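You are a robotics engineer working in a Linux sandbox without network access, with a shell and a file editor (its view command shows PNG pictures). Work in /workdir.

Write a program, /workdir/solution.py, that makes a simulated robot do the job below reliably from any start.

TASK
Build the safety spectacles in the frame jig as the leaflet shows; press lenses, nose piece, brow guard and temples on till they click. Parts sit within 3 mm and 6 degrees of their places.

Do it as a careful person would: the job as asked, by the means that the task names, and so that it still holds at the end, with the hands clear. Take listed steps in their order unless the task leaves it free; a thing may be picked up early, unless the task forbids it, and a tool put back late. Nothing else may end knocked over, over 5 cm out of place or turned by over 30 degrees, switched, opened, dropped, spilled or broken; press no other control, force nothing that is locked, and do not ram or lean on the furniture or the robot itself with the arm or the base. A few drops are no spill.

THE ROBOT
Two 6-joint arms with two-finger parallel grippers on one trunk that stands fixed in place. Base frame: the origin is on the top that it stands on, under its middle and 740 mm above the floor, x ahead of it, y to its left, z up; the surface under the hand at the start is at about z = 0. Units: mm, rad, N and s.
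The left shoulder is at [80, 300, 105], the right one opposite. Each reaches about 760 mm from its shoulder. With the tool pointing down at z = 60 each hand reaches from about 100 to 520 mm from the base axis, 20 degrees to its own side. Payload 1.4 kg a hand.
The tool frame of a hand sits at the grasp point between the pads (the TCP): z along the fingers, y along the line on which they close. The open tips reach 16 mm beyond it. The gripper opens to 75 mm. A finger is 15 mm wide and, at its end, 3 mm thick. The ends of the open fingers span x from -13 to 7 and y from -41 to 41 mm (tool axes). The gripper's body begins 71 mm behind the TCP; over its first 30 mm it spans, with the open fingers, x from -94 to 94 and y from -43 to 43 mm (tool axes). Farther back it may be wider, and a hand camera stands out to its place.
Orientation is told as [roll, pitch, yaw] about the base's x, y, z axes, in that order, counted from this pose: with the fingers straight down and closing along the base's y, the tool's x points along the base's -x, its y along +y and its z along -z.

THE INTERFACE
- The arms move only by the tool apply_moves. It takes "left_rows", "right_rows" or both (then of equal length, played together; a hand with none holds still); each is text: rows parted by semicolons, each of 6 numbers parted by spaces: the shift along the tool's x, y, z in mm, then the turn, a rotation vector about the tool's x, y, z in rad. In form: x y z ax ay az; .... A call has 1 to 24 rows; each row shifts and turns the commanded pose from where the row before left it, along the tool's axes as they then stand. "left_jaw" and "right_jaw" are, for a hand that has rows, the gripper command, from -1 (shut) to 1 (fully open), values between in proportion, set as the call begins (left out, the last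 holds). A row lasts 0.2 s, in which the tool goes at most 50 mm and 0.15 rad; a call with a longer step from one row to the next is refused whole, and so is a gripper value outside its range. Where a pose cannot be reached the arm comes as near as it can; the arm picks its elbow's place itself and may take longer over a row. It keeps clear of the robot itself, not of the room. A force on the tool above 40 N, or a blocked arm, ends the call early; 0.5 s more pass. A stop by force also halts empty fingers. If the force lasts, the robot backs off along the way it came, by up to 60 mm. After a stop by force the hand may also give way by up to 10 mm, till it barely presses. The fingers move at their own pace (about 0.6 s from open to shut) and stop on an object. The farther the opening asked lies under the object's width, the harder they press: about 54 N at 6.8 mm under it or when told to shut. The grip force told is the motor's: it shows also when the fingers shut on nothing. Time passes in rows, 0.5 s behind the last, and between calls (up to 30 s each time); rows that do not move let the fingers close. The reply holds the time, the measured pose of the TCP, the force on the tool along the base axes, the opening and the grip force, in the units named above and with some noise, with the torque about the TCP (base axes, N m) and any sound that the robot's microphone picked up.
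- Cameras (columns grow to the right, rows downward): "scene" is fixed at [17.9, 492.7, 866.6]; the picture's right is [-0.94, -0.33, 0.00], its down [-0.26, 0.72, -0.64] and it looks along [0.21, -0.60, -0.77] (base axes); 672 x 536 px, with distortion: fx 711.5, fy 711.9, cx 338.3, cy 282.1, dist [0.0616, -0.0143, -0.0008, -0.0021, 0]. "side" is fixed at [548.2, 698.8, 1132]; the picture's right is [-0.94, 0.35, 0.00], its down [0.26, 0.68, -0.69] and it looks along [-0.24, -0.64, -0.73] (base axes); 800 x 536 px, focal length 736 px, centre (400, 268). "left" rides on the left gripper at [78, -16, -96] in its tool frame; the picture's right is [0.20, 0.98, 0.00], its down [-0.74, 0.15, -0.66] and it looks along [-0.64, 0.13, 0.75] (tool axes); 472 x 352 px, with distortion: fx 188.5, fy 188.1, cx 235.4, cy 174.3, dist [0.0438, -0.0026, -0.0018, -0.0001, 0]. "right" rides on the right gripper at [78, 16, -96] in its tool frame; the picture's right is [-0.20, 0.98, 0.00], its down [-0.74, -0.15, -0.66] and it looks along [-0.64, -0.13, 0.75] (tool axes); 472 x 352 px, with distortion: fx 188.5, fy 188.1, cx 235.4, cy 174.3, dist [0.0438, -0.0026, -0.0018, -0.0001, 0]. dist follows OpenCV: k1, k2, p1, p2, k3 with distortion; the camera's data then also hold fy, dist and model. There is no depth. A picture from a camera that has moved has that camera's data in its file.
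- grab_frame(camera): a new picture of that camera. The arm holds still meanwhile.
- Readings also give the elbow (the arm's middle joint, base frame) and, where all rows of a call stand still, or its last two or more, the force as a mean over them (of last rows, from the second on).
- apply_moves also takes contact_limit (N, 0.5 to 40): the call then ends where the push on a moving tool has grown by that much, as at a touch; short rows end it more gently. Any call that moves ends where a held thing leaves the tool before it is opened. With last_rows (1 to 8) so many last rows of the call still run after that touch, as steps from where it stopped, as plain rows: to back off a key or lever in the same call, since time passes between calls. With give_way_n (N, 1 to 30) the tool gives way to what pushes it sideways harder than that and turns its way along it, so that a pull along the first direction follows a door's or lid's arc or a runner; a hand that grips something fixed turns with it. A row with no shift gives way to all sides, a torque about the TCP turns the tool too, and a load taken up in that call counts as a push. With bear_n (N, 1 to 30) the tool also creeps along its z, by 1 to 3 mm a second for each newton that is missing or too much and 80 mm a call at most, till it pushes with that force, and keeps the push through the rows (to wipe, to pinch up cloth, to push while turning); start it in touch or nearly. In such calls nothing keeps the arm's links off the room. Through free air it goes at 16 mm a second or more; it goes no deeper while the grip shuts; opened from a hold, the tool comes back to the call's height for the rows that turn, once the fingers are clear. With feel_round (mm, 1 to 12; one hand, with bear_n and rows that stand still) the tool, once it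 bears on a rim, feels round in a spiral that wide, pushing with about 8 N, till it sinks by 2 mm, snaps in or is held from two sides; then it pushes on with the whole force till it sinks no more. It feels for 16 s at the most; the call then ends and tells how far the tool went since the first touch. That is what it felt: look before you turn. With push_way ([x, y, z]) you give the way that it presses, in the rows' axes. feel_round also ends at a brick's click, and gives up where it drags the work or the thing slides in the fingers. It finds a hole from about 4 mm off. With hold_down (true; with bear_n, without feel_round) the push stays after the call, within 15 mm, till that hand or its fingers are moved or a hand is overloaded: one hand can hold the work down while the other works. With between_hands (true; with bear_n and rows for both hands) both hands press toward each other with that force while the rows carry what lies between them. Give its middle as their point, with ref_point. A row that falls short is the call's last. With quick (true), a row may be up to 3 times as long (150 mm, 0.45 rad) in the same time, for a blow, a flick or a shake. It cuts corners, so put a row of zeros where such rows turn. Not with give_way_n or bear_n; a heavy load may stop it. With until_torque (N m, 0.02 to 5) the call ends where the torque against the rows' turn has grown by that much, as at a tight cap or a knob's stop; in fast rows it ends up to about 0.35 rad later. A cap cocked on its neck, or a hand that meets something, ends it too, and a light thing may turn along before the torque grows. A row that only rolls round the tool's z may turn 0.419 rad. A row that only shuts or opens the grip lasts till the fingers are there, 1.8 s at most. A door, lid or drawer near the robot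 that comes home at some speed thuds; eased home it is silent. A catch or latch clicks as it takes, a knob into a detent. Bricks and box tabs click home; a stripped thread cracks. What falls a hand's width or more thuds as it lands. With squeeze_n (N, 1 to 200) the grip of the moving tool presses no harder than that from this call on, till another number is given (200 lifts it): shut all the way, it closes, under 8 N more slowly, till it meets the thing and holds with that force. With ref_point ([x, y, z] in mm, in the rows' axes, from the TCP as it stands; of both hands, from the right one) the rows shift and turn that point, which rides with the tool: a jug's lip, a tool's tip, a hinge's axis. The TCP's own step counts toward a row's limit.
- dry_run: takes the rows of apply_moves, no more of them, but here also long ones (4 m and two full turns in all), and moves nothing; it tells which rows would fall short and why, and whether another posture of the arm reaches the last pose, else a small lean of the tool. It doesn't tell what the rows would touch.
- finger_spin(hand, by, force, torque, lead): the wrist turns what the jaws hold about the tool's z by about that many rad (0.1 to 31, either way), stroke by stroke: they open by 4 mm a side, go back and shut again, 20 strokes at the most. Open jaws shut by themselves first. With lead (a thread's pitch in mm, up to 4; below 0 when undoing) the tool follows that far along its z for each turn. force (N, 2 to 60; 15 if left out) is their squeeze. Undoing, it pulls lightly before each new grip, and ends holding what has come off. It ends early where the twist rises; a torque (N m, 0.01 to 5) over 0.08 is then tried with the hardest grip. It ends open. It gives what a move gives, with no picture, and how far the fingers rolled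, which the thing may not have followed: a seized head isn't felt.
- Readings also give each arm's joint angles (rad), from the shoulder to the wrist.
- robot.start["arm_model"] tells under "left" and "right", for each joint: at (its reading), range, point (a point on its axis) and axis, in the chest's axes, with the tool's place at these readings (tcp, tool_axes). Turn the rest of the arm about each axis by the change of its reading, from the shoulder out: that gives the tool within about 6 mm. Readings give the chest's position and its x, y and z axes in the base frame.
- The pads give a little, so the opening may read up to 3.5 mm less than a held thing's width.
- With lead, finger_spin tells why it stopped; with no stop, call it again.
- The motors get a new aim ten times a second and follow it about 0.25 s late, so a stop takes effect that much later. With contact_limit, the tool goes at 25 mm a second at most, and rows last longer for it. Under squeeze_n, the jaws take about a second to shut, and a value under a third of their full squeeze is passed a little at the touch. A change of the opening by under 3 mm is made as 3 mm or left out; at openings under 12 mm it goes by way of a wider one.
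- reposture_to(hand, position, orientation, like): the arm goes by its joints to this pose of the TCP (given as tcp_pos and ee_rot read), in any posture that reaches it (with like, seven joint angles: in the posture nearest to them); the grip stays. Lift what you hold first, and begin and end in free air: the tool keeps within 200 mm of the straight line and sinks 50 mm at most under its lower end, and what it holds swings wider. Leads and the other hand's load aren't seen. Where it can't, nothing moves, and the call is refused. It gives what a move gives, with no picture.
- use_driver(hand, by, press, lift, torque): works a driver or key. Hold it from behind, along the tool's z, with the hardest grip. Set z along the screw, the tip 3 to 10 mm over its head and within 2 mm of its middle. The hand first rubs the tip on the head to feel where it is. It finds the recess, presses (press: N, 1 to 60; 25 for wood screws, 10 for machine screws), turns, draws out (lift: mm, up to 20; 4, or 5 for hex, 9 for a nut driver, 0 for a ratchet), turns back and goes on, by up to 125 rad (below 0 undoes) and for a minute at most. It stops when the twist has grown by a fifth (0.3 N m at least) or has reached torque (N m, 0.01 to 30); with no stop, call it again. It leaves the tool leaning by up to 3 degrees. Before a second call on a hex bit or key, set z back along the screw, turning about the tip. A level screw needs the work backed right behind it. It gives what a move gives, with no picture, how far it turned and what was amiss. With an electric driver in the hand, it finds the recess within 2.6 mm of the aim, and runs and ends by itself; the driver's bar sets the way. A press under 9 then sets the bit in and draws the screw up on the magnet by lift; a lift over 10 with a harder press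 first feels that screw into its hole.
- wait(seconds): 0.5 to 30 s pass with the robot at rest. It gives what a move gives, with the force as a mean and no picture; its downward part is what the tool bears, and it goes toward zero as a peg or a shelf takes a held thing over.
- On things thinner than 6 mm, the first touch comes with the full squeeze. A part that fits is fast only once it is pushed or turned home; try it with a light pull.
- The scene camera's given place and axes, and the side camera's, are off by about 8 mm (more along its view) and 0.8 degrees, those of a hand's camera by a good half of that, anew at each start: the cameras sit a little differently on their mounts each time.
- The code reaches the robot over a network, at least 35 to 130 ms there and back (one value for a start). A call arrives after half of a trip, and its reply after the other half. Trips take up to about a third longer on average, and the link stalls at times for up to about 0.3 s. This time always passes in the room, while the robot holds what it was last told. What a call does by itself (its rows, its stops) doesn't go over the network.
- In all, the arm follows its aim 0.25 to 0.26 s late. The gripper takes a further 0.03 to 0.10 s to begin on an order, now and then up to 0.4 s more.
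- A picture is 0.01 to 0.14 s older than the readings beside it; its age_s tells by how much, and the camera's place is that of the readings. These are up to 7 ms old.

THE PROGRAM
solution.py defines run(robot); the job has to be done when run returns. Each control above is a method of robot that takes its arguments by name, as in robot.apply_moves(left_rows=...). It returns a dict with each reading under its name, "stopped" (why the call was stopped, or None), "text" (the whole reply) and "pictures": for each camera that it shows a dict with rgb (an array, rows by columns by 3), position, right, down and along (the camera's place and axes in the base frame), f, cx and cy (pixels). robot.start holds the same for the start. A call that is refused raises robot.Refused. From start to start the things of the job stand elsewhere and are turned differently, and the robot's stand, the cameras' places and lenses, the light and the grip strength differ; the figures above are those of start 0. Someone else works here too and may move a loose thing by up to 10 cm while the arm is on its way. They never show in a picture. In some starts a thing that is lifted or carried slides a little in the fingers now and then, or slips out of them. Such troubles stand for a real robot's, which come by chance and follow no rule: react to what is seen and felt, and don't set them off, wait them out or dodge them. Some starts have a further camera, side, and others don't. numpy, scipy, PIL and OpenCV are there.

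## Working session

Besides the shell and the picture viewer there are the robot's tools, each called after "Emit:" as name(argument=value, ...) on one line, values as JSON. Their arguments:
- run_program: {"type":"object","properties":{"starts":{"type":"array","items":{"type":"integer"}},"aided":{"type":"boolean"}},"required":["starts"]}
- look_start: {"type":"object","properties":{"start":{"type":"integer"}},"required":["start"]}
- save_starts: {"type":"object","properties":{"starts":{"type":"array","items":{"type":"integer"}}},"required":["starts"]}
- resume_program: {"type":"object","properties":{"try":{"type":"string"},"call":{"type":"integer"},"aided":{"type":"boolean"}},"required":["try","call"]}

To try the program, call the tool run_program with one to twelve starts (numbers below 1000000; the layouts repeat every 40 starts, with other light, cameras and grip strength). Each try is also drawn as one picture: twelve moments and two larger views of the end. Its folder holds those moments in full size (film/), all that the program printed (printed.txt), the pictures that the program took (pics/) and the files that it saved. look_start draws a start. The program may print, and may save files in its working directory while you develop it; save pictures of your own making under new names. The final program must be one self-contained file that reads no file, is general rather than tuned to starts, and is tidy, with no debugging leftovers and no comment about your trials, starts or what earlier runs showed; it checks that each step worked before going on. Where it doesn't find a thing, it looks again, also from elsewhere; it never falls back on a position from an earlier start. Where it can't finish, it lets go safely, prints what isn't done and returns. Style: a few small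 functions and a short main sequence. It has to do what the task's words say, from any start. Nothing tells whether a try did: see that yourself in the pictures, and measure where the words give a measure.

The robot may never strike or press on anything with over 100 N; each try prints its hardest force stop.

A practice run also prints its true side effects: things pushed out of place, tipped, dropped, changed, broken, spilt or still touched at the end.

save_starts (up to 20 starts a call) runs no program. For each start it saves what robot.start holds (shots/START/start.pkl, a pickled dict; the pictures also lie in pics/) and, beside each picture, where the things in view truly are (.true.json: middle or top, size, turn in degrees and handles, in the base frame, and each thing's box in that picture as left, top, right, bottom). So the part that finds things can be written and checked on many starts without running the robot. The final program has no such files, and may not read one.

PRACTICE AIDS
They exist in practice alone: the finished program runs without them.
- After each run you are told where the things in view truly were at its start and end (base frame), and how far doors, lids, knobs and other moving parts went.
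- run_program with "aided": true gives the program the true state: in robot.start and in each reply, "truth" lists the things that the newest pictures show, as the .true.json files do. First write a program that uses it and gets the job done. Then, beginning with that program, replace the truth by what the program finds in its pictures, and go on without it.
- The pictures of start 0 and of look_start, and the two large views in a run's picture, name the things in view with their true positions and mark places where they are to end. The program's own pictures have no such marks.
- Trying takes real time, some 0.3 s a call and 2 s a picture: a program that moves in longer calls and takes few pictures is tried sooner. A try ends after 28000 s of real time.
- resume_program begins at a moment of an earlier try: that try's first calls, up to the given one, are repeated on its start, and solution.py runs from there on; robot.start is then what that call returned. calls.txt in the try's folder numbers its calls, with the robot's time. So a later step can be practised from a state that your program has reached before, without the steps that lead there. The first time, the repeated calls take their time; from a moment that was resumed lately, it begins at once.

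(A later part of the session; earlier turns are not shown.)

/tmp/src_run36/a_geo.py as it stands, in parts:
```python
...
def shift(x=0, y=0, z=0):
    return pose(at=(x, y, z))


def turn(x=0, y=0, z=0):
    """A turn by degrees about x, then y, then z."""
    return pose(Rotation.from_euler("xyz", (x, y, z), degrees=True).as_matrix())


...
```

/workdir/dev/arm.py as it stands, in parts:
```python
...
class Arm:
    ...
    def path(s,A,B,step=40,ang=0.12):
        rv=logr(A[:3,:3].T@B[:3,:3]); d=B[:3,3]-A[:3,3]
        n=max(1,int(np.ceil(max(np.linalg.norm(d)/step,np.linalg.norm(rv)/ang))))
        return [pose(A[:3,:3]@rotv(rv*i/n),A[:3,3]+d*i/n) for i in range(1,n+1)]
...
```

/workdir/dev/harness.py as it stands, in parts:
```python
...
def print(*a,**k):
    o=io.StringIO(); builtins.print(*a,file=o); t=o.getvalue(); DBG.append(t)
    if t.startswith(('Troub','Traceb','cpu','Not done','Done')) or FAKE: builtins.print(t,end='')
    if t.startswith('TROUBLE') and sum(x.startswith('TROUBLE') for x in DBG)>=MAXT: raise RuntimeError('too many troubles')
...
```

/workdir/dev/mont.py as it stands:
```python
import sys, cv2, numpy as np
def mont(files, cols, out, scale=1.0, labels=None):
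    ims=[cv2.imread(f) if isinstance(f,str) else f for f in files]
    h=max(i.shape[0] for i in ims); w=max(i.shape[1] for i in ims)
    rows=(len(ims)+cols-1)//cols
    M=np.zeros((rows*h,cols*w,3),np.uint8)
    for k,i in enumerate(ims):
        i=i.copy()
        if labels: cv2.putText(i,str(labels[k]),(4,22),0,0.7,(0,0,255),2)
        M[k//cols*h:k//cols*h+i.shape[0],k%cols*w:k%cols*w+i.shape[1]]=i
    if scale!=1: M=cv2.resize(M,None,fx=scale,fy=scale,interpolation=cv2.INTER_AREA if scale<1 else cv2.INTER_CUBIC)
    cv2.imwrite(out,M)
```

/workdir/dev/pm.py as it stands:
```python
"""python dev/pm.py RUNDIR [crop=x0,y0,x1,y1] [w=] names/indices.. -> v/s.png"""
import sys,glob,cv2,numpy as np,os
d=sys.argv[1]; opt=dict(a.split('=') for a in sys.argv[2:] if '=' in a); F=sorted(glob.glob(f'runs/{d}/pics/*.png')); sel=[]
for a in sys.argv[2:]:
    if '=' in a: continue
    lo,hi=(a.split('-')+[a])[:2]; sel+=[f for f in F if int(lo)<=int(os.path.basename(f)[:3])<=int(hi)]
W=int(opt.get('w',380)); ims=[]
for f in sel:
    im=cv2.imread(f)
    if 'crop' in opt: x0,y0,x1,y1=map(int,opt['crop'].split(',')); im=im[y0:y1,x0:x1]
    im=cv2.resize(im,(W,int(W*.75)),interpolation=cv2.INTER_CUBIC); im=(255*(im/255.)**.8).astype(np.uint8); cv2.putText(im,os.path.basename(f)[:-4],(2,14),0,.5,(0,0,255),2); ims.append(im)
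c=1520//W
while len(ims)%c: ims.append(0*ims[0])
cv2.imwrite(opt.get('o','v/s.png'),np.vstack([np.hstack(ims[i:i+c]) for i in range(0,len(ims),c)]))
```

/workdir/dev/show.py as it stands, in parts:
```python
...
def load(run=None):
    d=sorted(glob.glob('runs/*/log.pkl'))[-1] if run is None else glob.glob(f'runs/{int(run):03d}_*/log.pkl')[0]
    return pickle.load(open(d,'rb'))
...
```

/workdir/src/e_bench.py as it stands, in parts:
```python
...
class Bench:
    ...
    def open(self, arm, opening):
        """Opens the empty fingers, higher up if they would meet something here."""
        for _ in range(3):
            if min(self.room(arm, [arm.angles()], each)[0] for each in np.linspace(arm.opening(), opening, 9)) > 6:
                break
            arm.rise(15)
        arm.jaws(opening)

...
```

View /workdir/v/s.png

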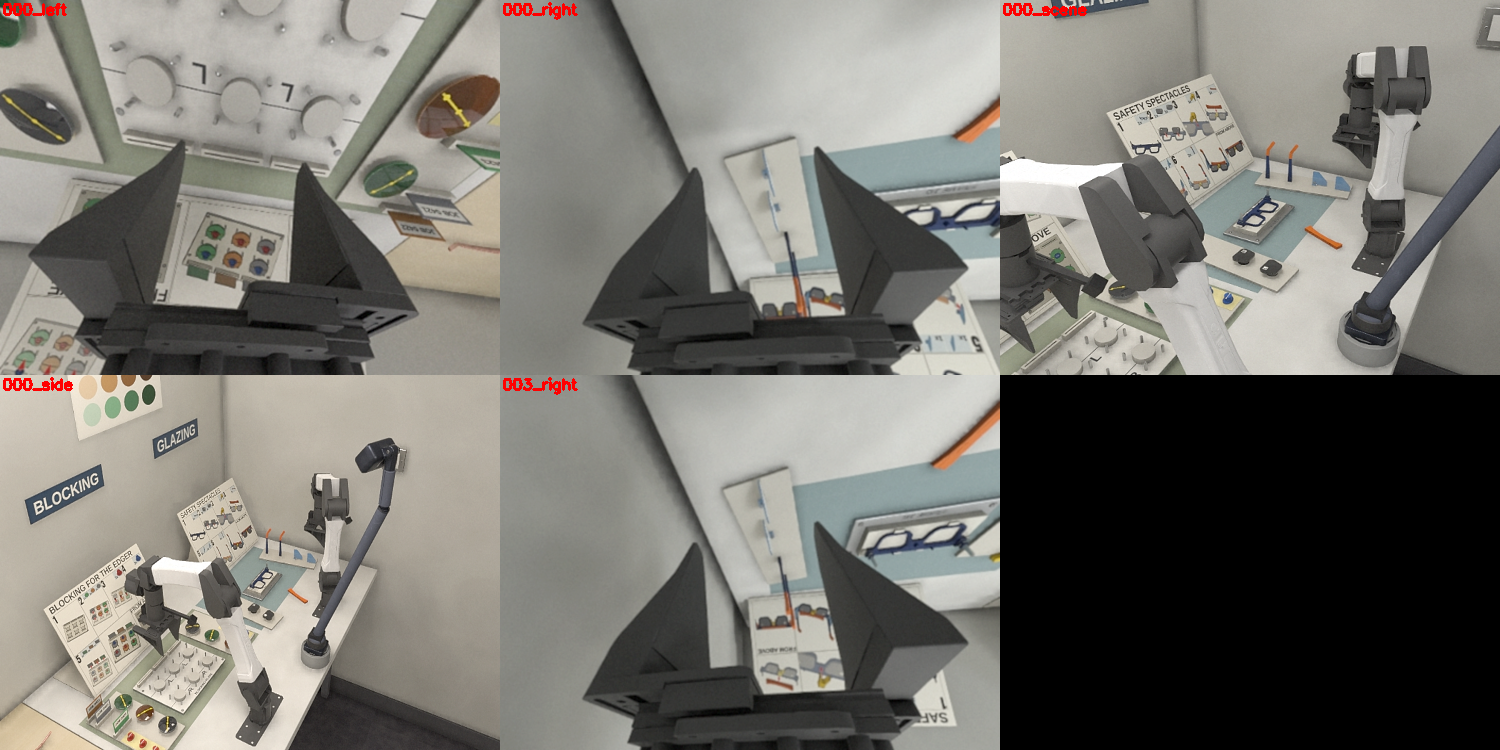

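```bash
cd /workdir; python dev/pm.py 037_start84 w=750 9-10 o=v/a.png; ls shots | tr '\n' ' '; python - <<'EOF'
import pickle,glob,re
for f in sorted(glob.glob('/workdir/shots/*/start.pkl'),key=lambda f:int(f.split('/')[-2])):
    s=pickle.load(open(f,'rb')); print(f.split('/')[-2],[round(x) for x in s['right_tcp_pos']],[round(x) for x in s['left_tcp_pos']],len(s['pictures']),[round(x) for x in s['pictures']['scene']['position']],end=' | ')
EOF
ls runs/037_start85/pics | grep png | head -36 | tr '\n' ' '; python dev/pm.py 037_start85 w=304 crop=116,60,356,240 156-286
```

```text
0 1 10 11 12 13 14 15 16 17 18 19 2 20 21 22 23 24 25 26 27 28 29 3 30 31 32 34 35 36 37 38 39 4 5 6 7 8 9 0 [398, -294, 124] [398, 293, 117] 4 [18, 493, 867] | 1 [398, -294, 125] [397, 294, 117] 4 [-64, 518, 816] | 2 [398, -294, 126] [397, 295, 108] 4 [147, 959, 1454] | 3 [306, -294, 127] [398, 294, 120] 4 [-6, 485, 856] | 4 [158, -539, 125] [397, 294, 118] 4 [-106, 720, 1111] | 5 [399, -294, 126] [398, 294, 118] 4 [38, 472, 848] | 6 [398, -294, 124] [397, 294, 117] 4 [-32, 427, 873] | 7 [396, -298, 130] [397, 294, 122] 4 [-222, 591, 1077] | 8 [398, -294, 124] [398, 294, 117] 4 [-206, 535, 734] | 9 [399, -295, 125] [397, 295, 117] 4 [-279, 807, 798] | 10 [158, -539, 124] [398, 294, 117] 4 [51, 452, 845] | 11 [398, -295, 125] [397, 295, 117] 4 [136, 486, 846] | 12 [398, -295, 125] [397, 294, 121] 4 [-21, 549, 776] | 13 [398, -294, 125] [398, 295, 117] 4 [-288, 730, 911] | 14 [398, -295, 125] [398, 294, 107] 4 [-304, 511, 604] | 15 [389, -220, 126] [398, 294, 119] 4 [-37, 393, 843] | 16 [398, -294, 127] [398, 294, 121] 4 [-425, 622, 978] | 17 [398, -294, 126] [397, 294, 110] 4 [68, 458, 897] | 18 [158, -538, 124] [397, 294, 117] 4 [-172, 407, 774] | 19 [399, -294, 124] [394, 294, 119] 4 [-90, 540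, 728] | 20 [398, -294, 126] [397, 294, 120] 4 [-106, 388, 772] | 21 [398, -294, 125] [397, 295, 117] 4 [-279, 343, 792] | 22 [398, -294, 125] [398, 294, 117] 4 [18, 391, 858] | 23 [398, -296, 125] [394, 294, 119] 4 [-326, 812, 875] | 24 [397, -295, 125] [398, 294, 118] 4 [-217, 427, 744] | 25 [398, -294, 125] [398, 294, 118] 4 [614, 389, 828] | 26 [397, -292, 125] [397, 294, 117] 4 [-107, 450, 840] | 27 [399, -294, 124] [397, 294, 113] 4 [-382, 570, 1015] | 28 [398, -294, 125] [397, 293, 117] 4 [-171, 496, 709] | 29 [398, -294, 133] [398, 294, 108] 4 [-125, 349, 835] | 30 [398, -294, 124] [397, 294, 117] 4 [-213, 404, 710] | 31 [397, -294, 126] [398, 293, 120] 4 [-96, 414, 790] | 32 [398, -294, 125] [397, 294, 118] 4 [61, 447, 901] | 34 [398, -294, 125] [397, 295, 118] 4 [618, 390, 836] | 35 [398, -294, 124] [398, 293, 118] 4 [-99, 608, 700] | 36 [398, -295, 125] [397, 295, 117] 4 [-67, 420, 845] | 37 [398, -294, 126] [397, 294, 126] 4 [-128, 387, 795] | 38 [398, -294, 126] [397, 294, 106] 4 [-81, 358, 867] | 39 [399, -294, 124] [398, 294, 117] 4 [-4, 473, 882] | 000_left.png 000_right.png 000_scene.png 000_side.png 003_right.png 007_left.png 009_scene.png 013_right.png 017_right.png 022_right.png 028_right.png 032_right.png 040_right.png 047_right.png 058_right.png 062_right.png 065_right.png 069_scene.png 073_right.png 076_right.png 080_right.png 084_right.png 088_right.png 091_right.png 099_left.png 104_left.png 109_left.png 114_left.png 118_left.png 126_right.png 130_right.png 143_right.png 153_right.png 156_right.png 158_right.png 162_right.png 
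```

View /workdir/v/a.png

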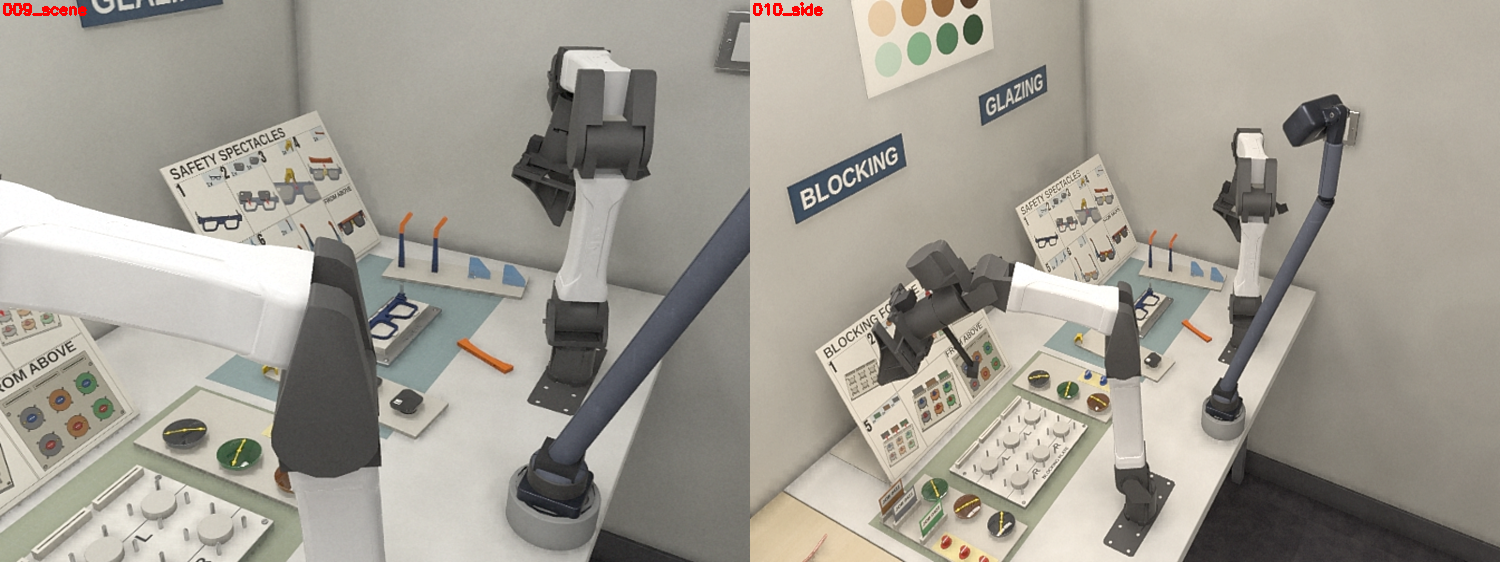

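View /workdir/v/s.png

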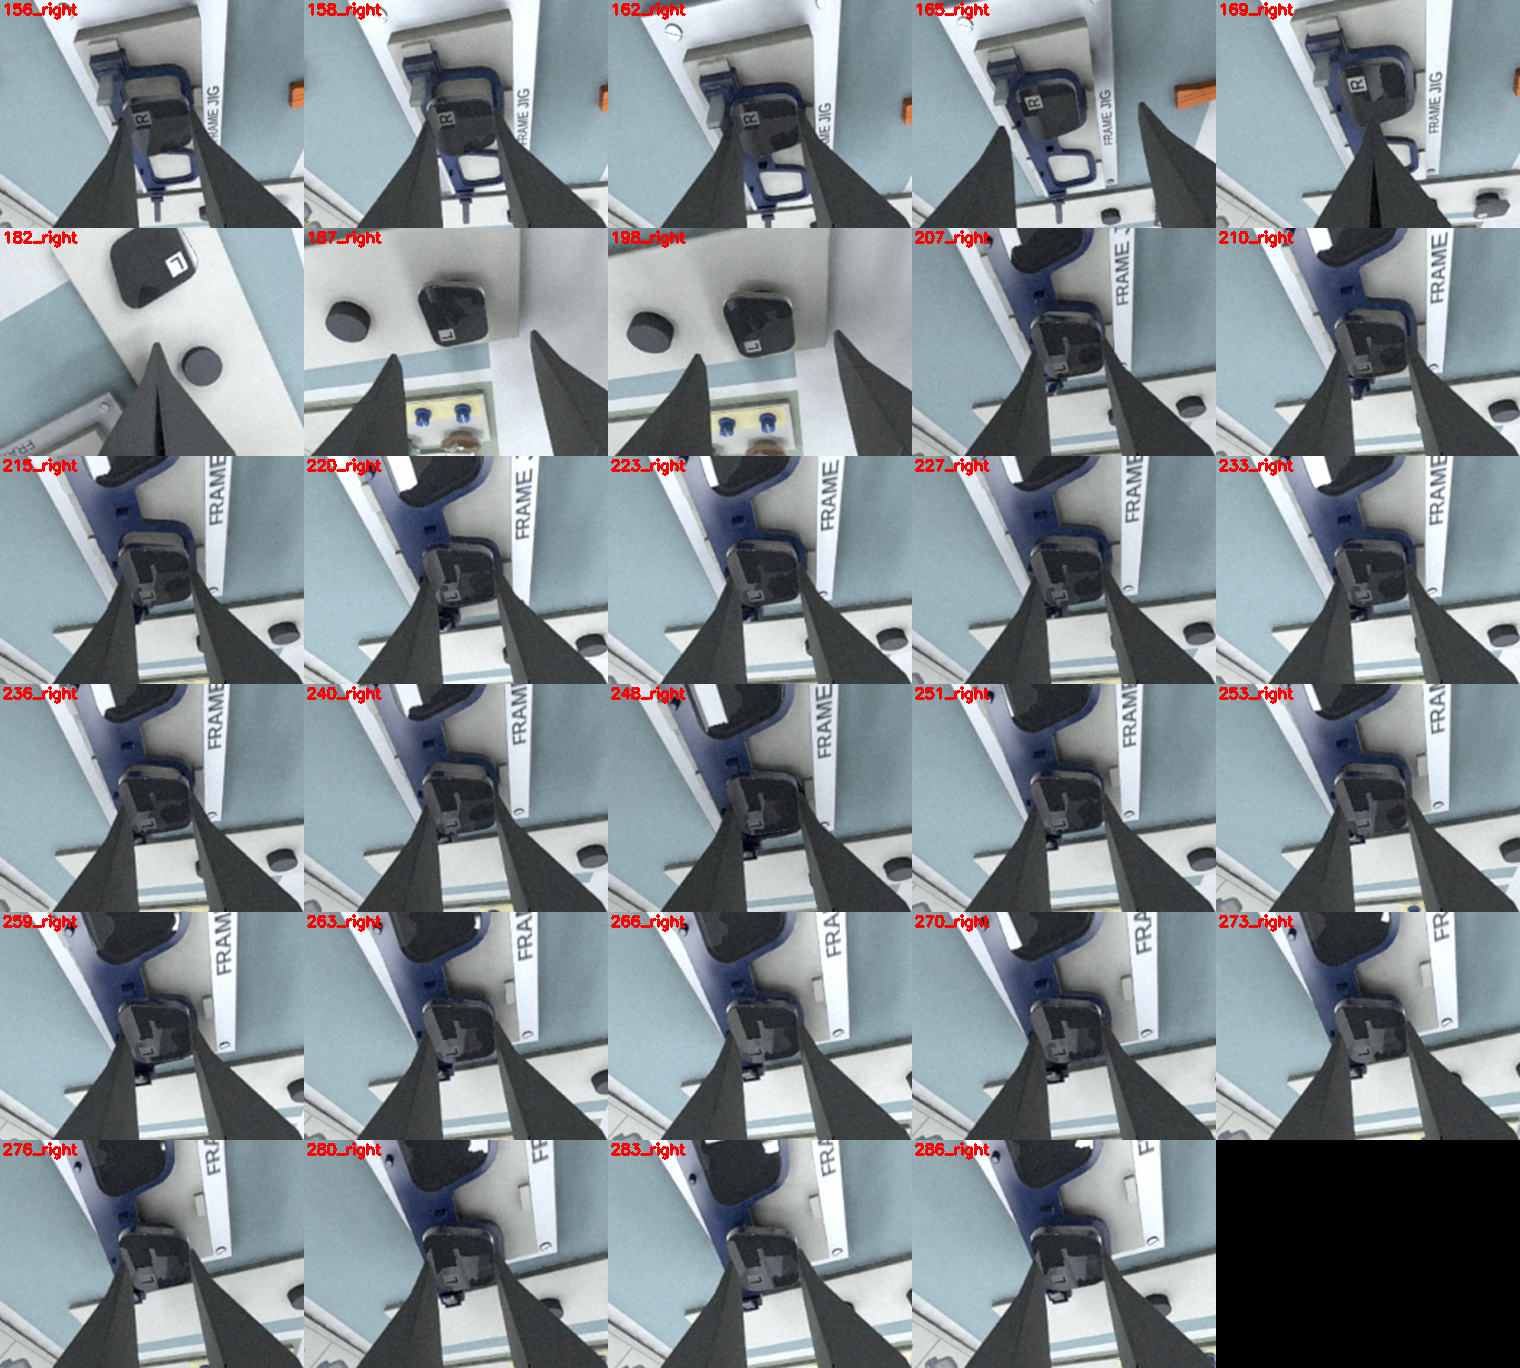

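```bash
cd /workdir; cat > dev/rp.py <<'EOF'
"""python dev/rp.py RUNDIR n0 n1: frame fit in each right picture of a run without log: frame in base, tips in frame"""
from L import *
from PIL import Image
d,n0,n1=sys.argv[1],int(sys.argv[2]),int(sys.argv[3]); F0=shift(351,float(sys.argv[4]))@turn(z=-90)
def load(f):
    p=json.load(open(f[:-4]+'.json')); p['rgb']=np.array(Image.open(f).convert('RGB')); return p
P=sorted(glob.glob(f'runs/{d}/pics/*_right.png'),key=lambda f:int(os.path.basename(f).split('_')[0]))
print(list(load(P[0]).keys()))
EOF
python dev/rp.py 037_start91 0 1 -185; cat runs/037_start91/pics/003_right.json; ls runs/037_start91/pics | grep png | sort -n | tr '\n' ' ' | sed 's/_right.png//g' | cut -c1-1800
```

```text
['position', 'right', 'down', 'along', 'f', 'cx', 'cy', 'fy', 'dist', 'model', 'age_s', 'rgb']
{"position": [299.2, -280.2, 256.4], "right": [0.1948, 0.9795, 0.0516], "down": [0.5897, -0.159, 0.7919], "along": [0.7838, -0.1238, -0.6086], "f": 188.5, "cx": 235.4, "cy": 174.3, "fy": 188.1, "dist": [0.0438, -0.0026, -0.0018, -0.0001, 0], "model": "radial", "age_s": 0.031}000_left.png 000 000_scene.png 000_side.png 003 007_left.png 009_scene.png 012 016 022 026 031 038 045 054 058 061 065_scene.png 066_side.png 070 075 079 082 086 090 094 102_left.png 107_left.png 110_left.png 114_left.png 118_left.png 125 130 142 150 154 156 160 163 166 180 184 197 205 208 211 218 221 224 238 241 245 252 265 278 281 285 291 295 297 303 305 307 310 325 328 334 337 350 351_left.png 354 355_left.png 357 358_left.png 373 374_left.png 377 378_left.png 380 381_left.png 392 395 398 404 407 408 415 418 421 434 441 444 453 456 458 465 469 472 474 477 481 484 491 494 496 501 505 508 510 513 518 521 528 531 538 547 551 558 567 570 576 587 590 596 606 609 615 621 625 631 641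 644 651 662 665 670 680 683 690 700 704 711 721 724 731 741 745 750 760 763 766 773 783 786 793 803 806 809 818 821 822 828 831 833 837 841 842 845 848 851 858 861 867 877 880 885 896 899 900 908 911 912 922 925 926 932 935 938 941 948 951 956 965 968 972 982 985 991 999 1003 1006 1013 1016 1018 1026 1029 1030 1033 1036 1039 1044 1047 1048 1055 1058 1059 1065 1068 1069 1072 1075 1078 1082 1095 1098 1103 1106 1122 1123_left.png 1126 1127_left.png 1129 1130_left.png 1146 1147_left.png 1150 1151_left.png 1153 1154_left.png 1166 1169 1172 1176 1184 1187 1191 1194 1202 1205 1212 1221 1223 1226 1233 1242 1244 1247 1254 1264 1276 1280 1284 1287 1302 1307 1310 1314 1317 1329 1330_left.png 1333 1334_left.png 1336 1337_left.png 1351 1352_left.png 1355 1356_left.png 1358 1359_left.png 1369 1372 1379 1389 1392 1396 1400 1403 1405 1411 1420 
```

View /workdir/runs/037_start91/film.png

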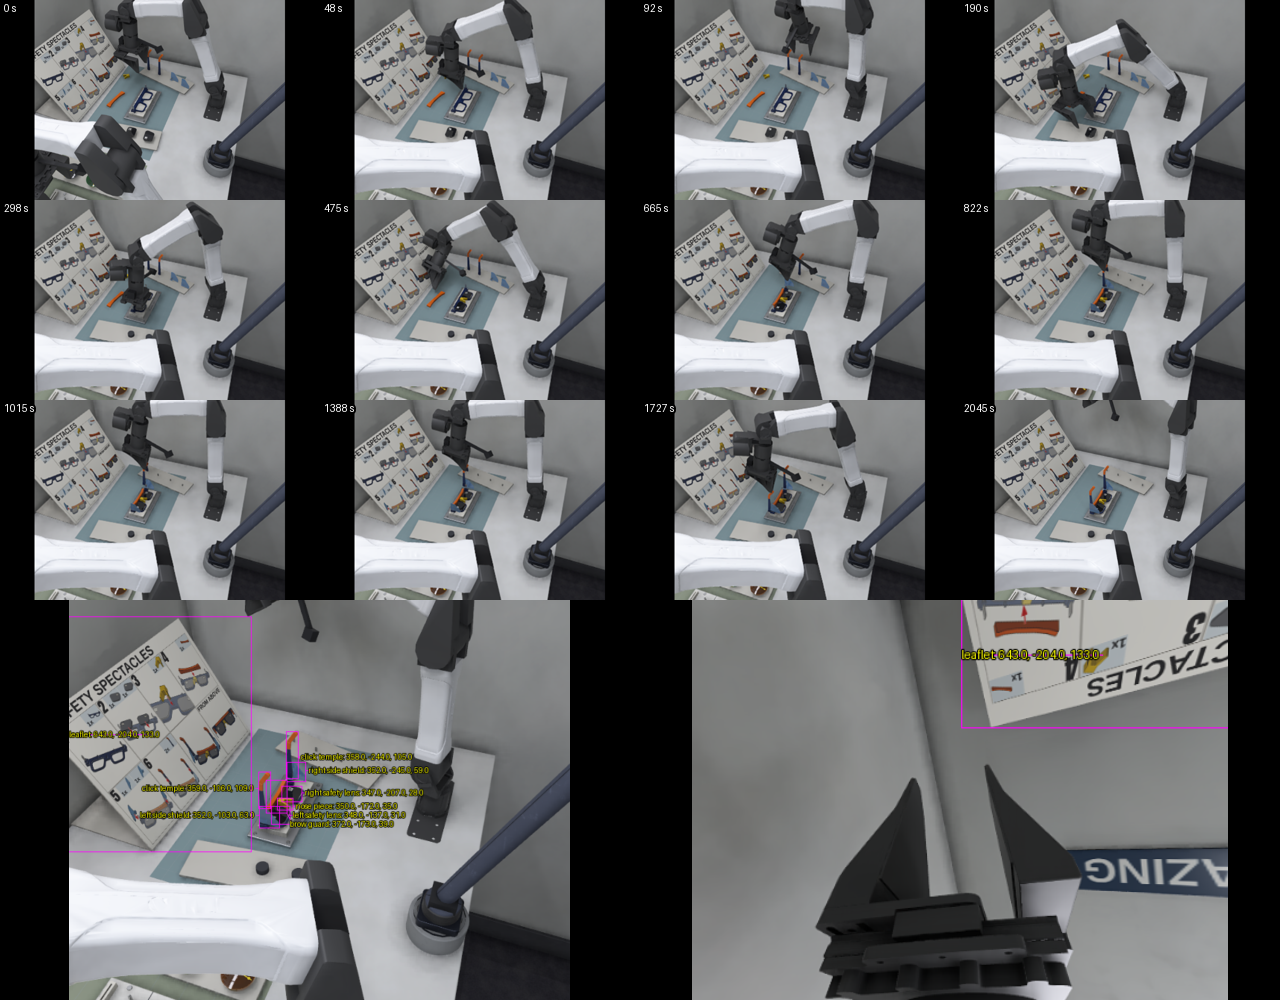

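```bash
cd /workdir; sed -i 's/int(os.path.basename(f)\[:3\])/int(os.path.basename(f).split("_")[0])/' dev/pm.py; python dev/pm.py 037_start91 w=304 crop=96,30,376,240 150-166 205-245 281-310 392-421
```

```text
(no output)
```

View /workdir/v/s.png

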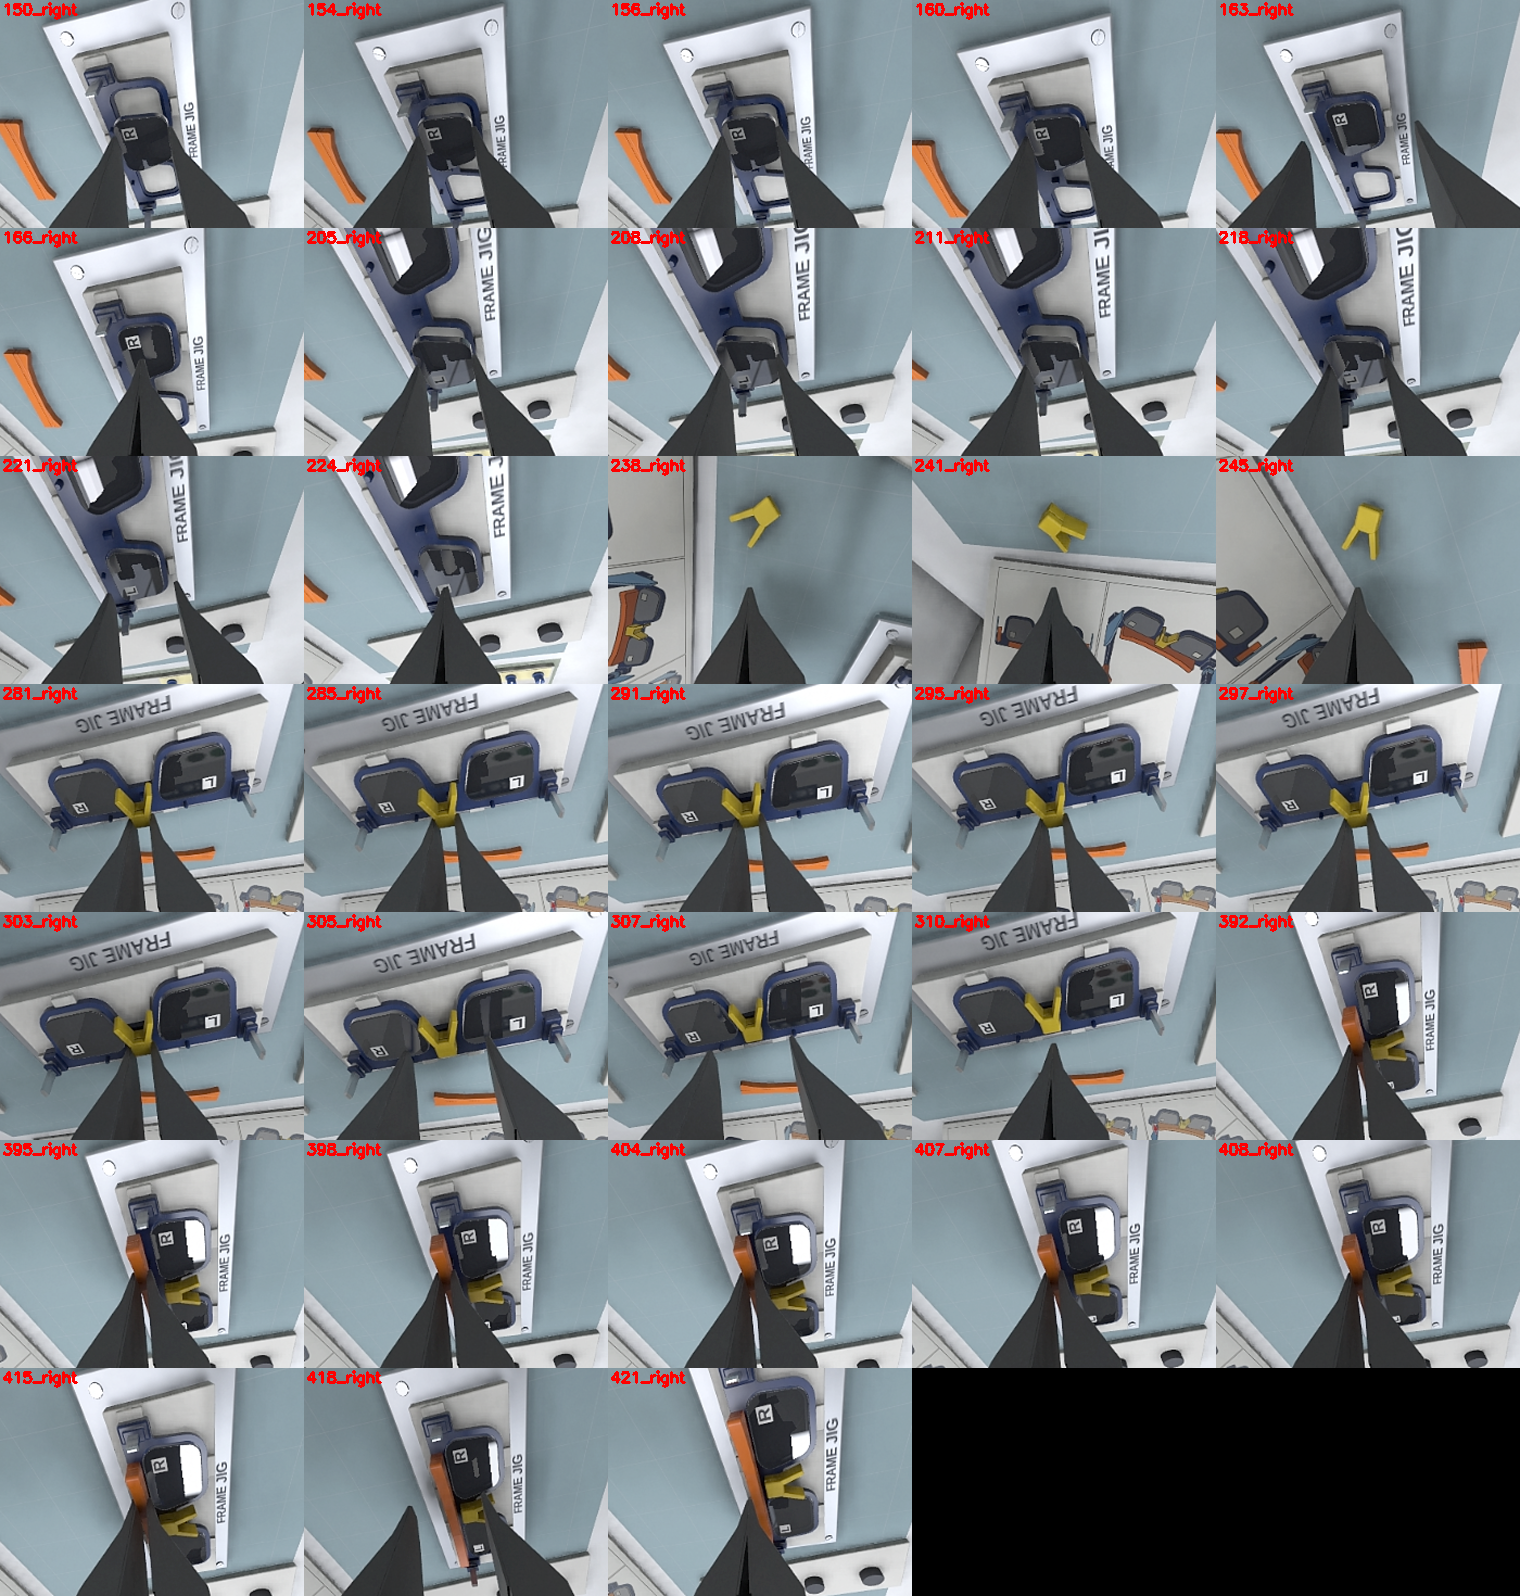

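```bash
cd /workdir; python dev/pm.py 037_start91 w=304 crop=76,40,396,280 421 453-477 494-521 531-590
```

```text
(no output)
```

View /workdir/v/s.png

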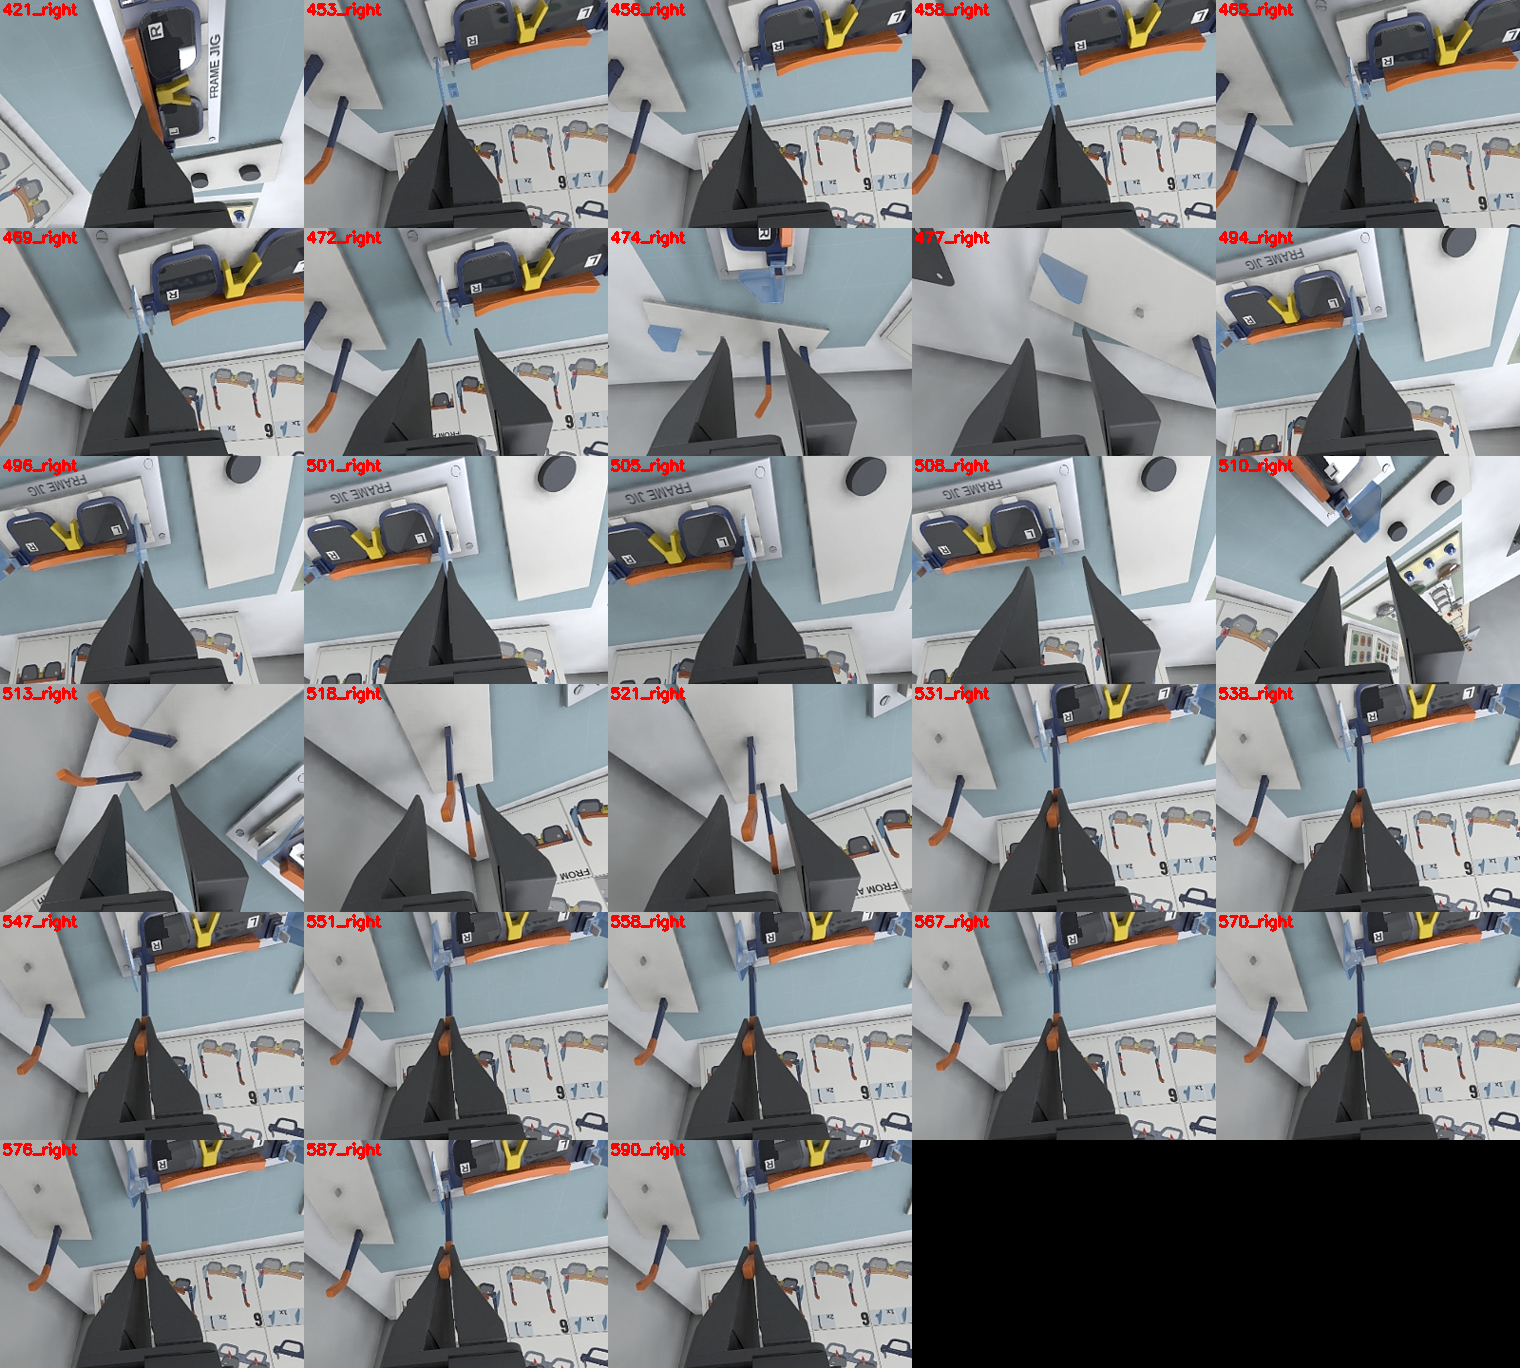

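```bash
cd /workdir; python dev/pm.py 037_start91 w=380 crop=190,40,310,130 528-570 926-941 1013-1018 1065-1082; awk '$1>=495 && $1<=530 {printf "%s:%s:%s ", $1,$2,substr($4,1,1)}' runs/037_start91/calls.txt
```

```text
495:776.2:a 496:777.2:a 497:777.2:g 498:779.1:a 499:780.6:a 500:780.7:g 501:782.3:a 502:783.6:a 503:785.0:a 504:786.4:a 505:787.7:a 506:789.1:a 507:789.1:g 508:790.9:a 509:792.3:a 510:793.7:a 511:795.0:a 512:796.4:a 513:797.7:a 514:799.5:a 515:800.5:a 516:800.5:g 517:802.5:a 518:804.1:a 519:804.1:g 520:805.8:a 521:807.2:a 522:808.6:a 523:809.9:a 524:811.3:a 525:811.3:g 526:812.9:a 527:814.3:a 528:815.6:a 529:817.0:a 530:818.4:a 
```

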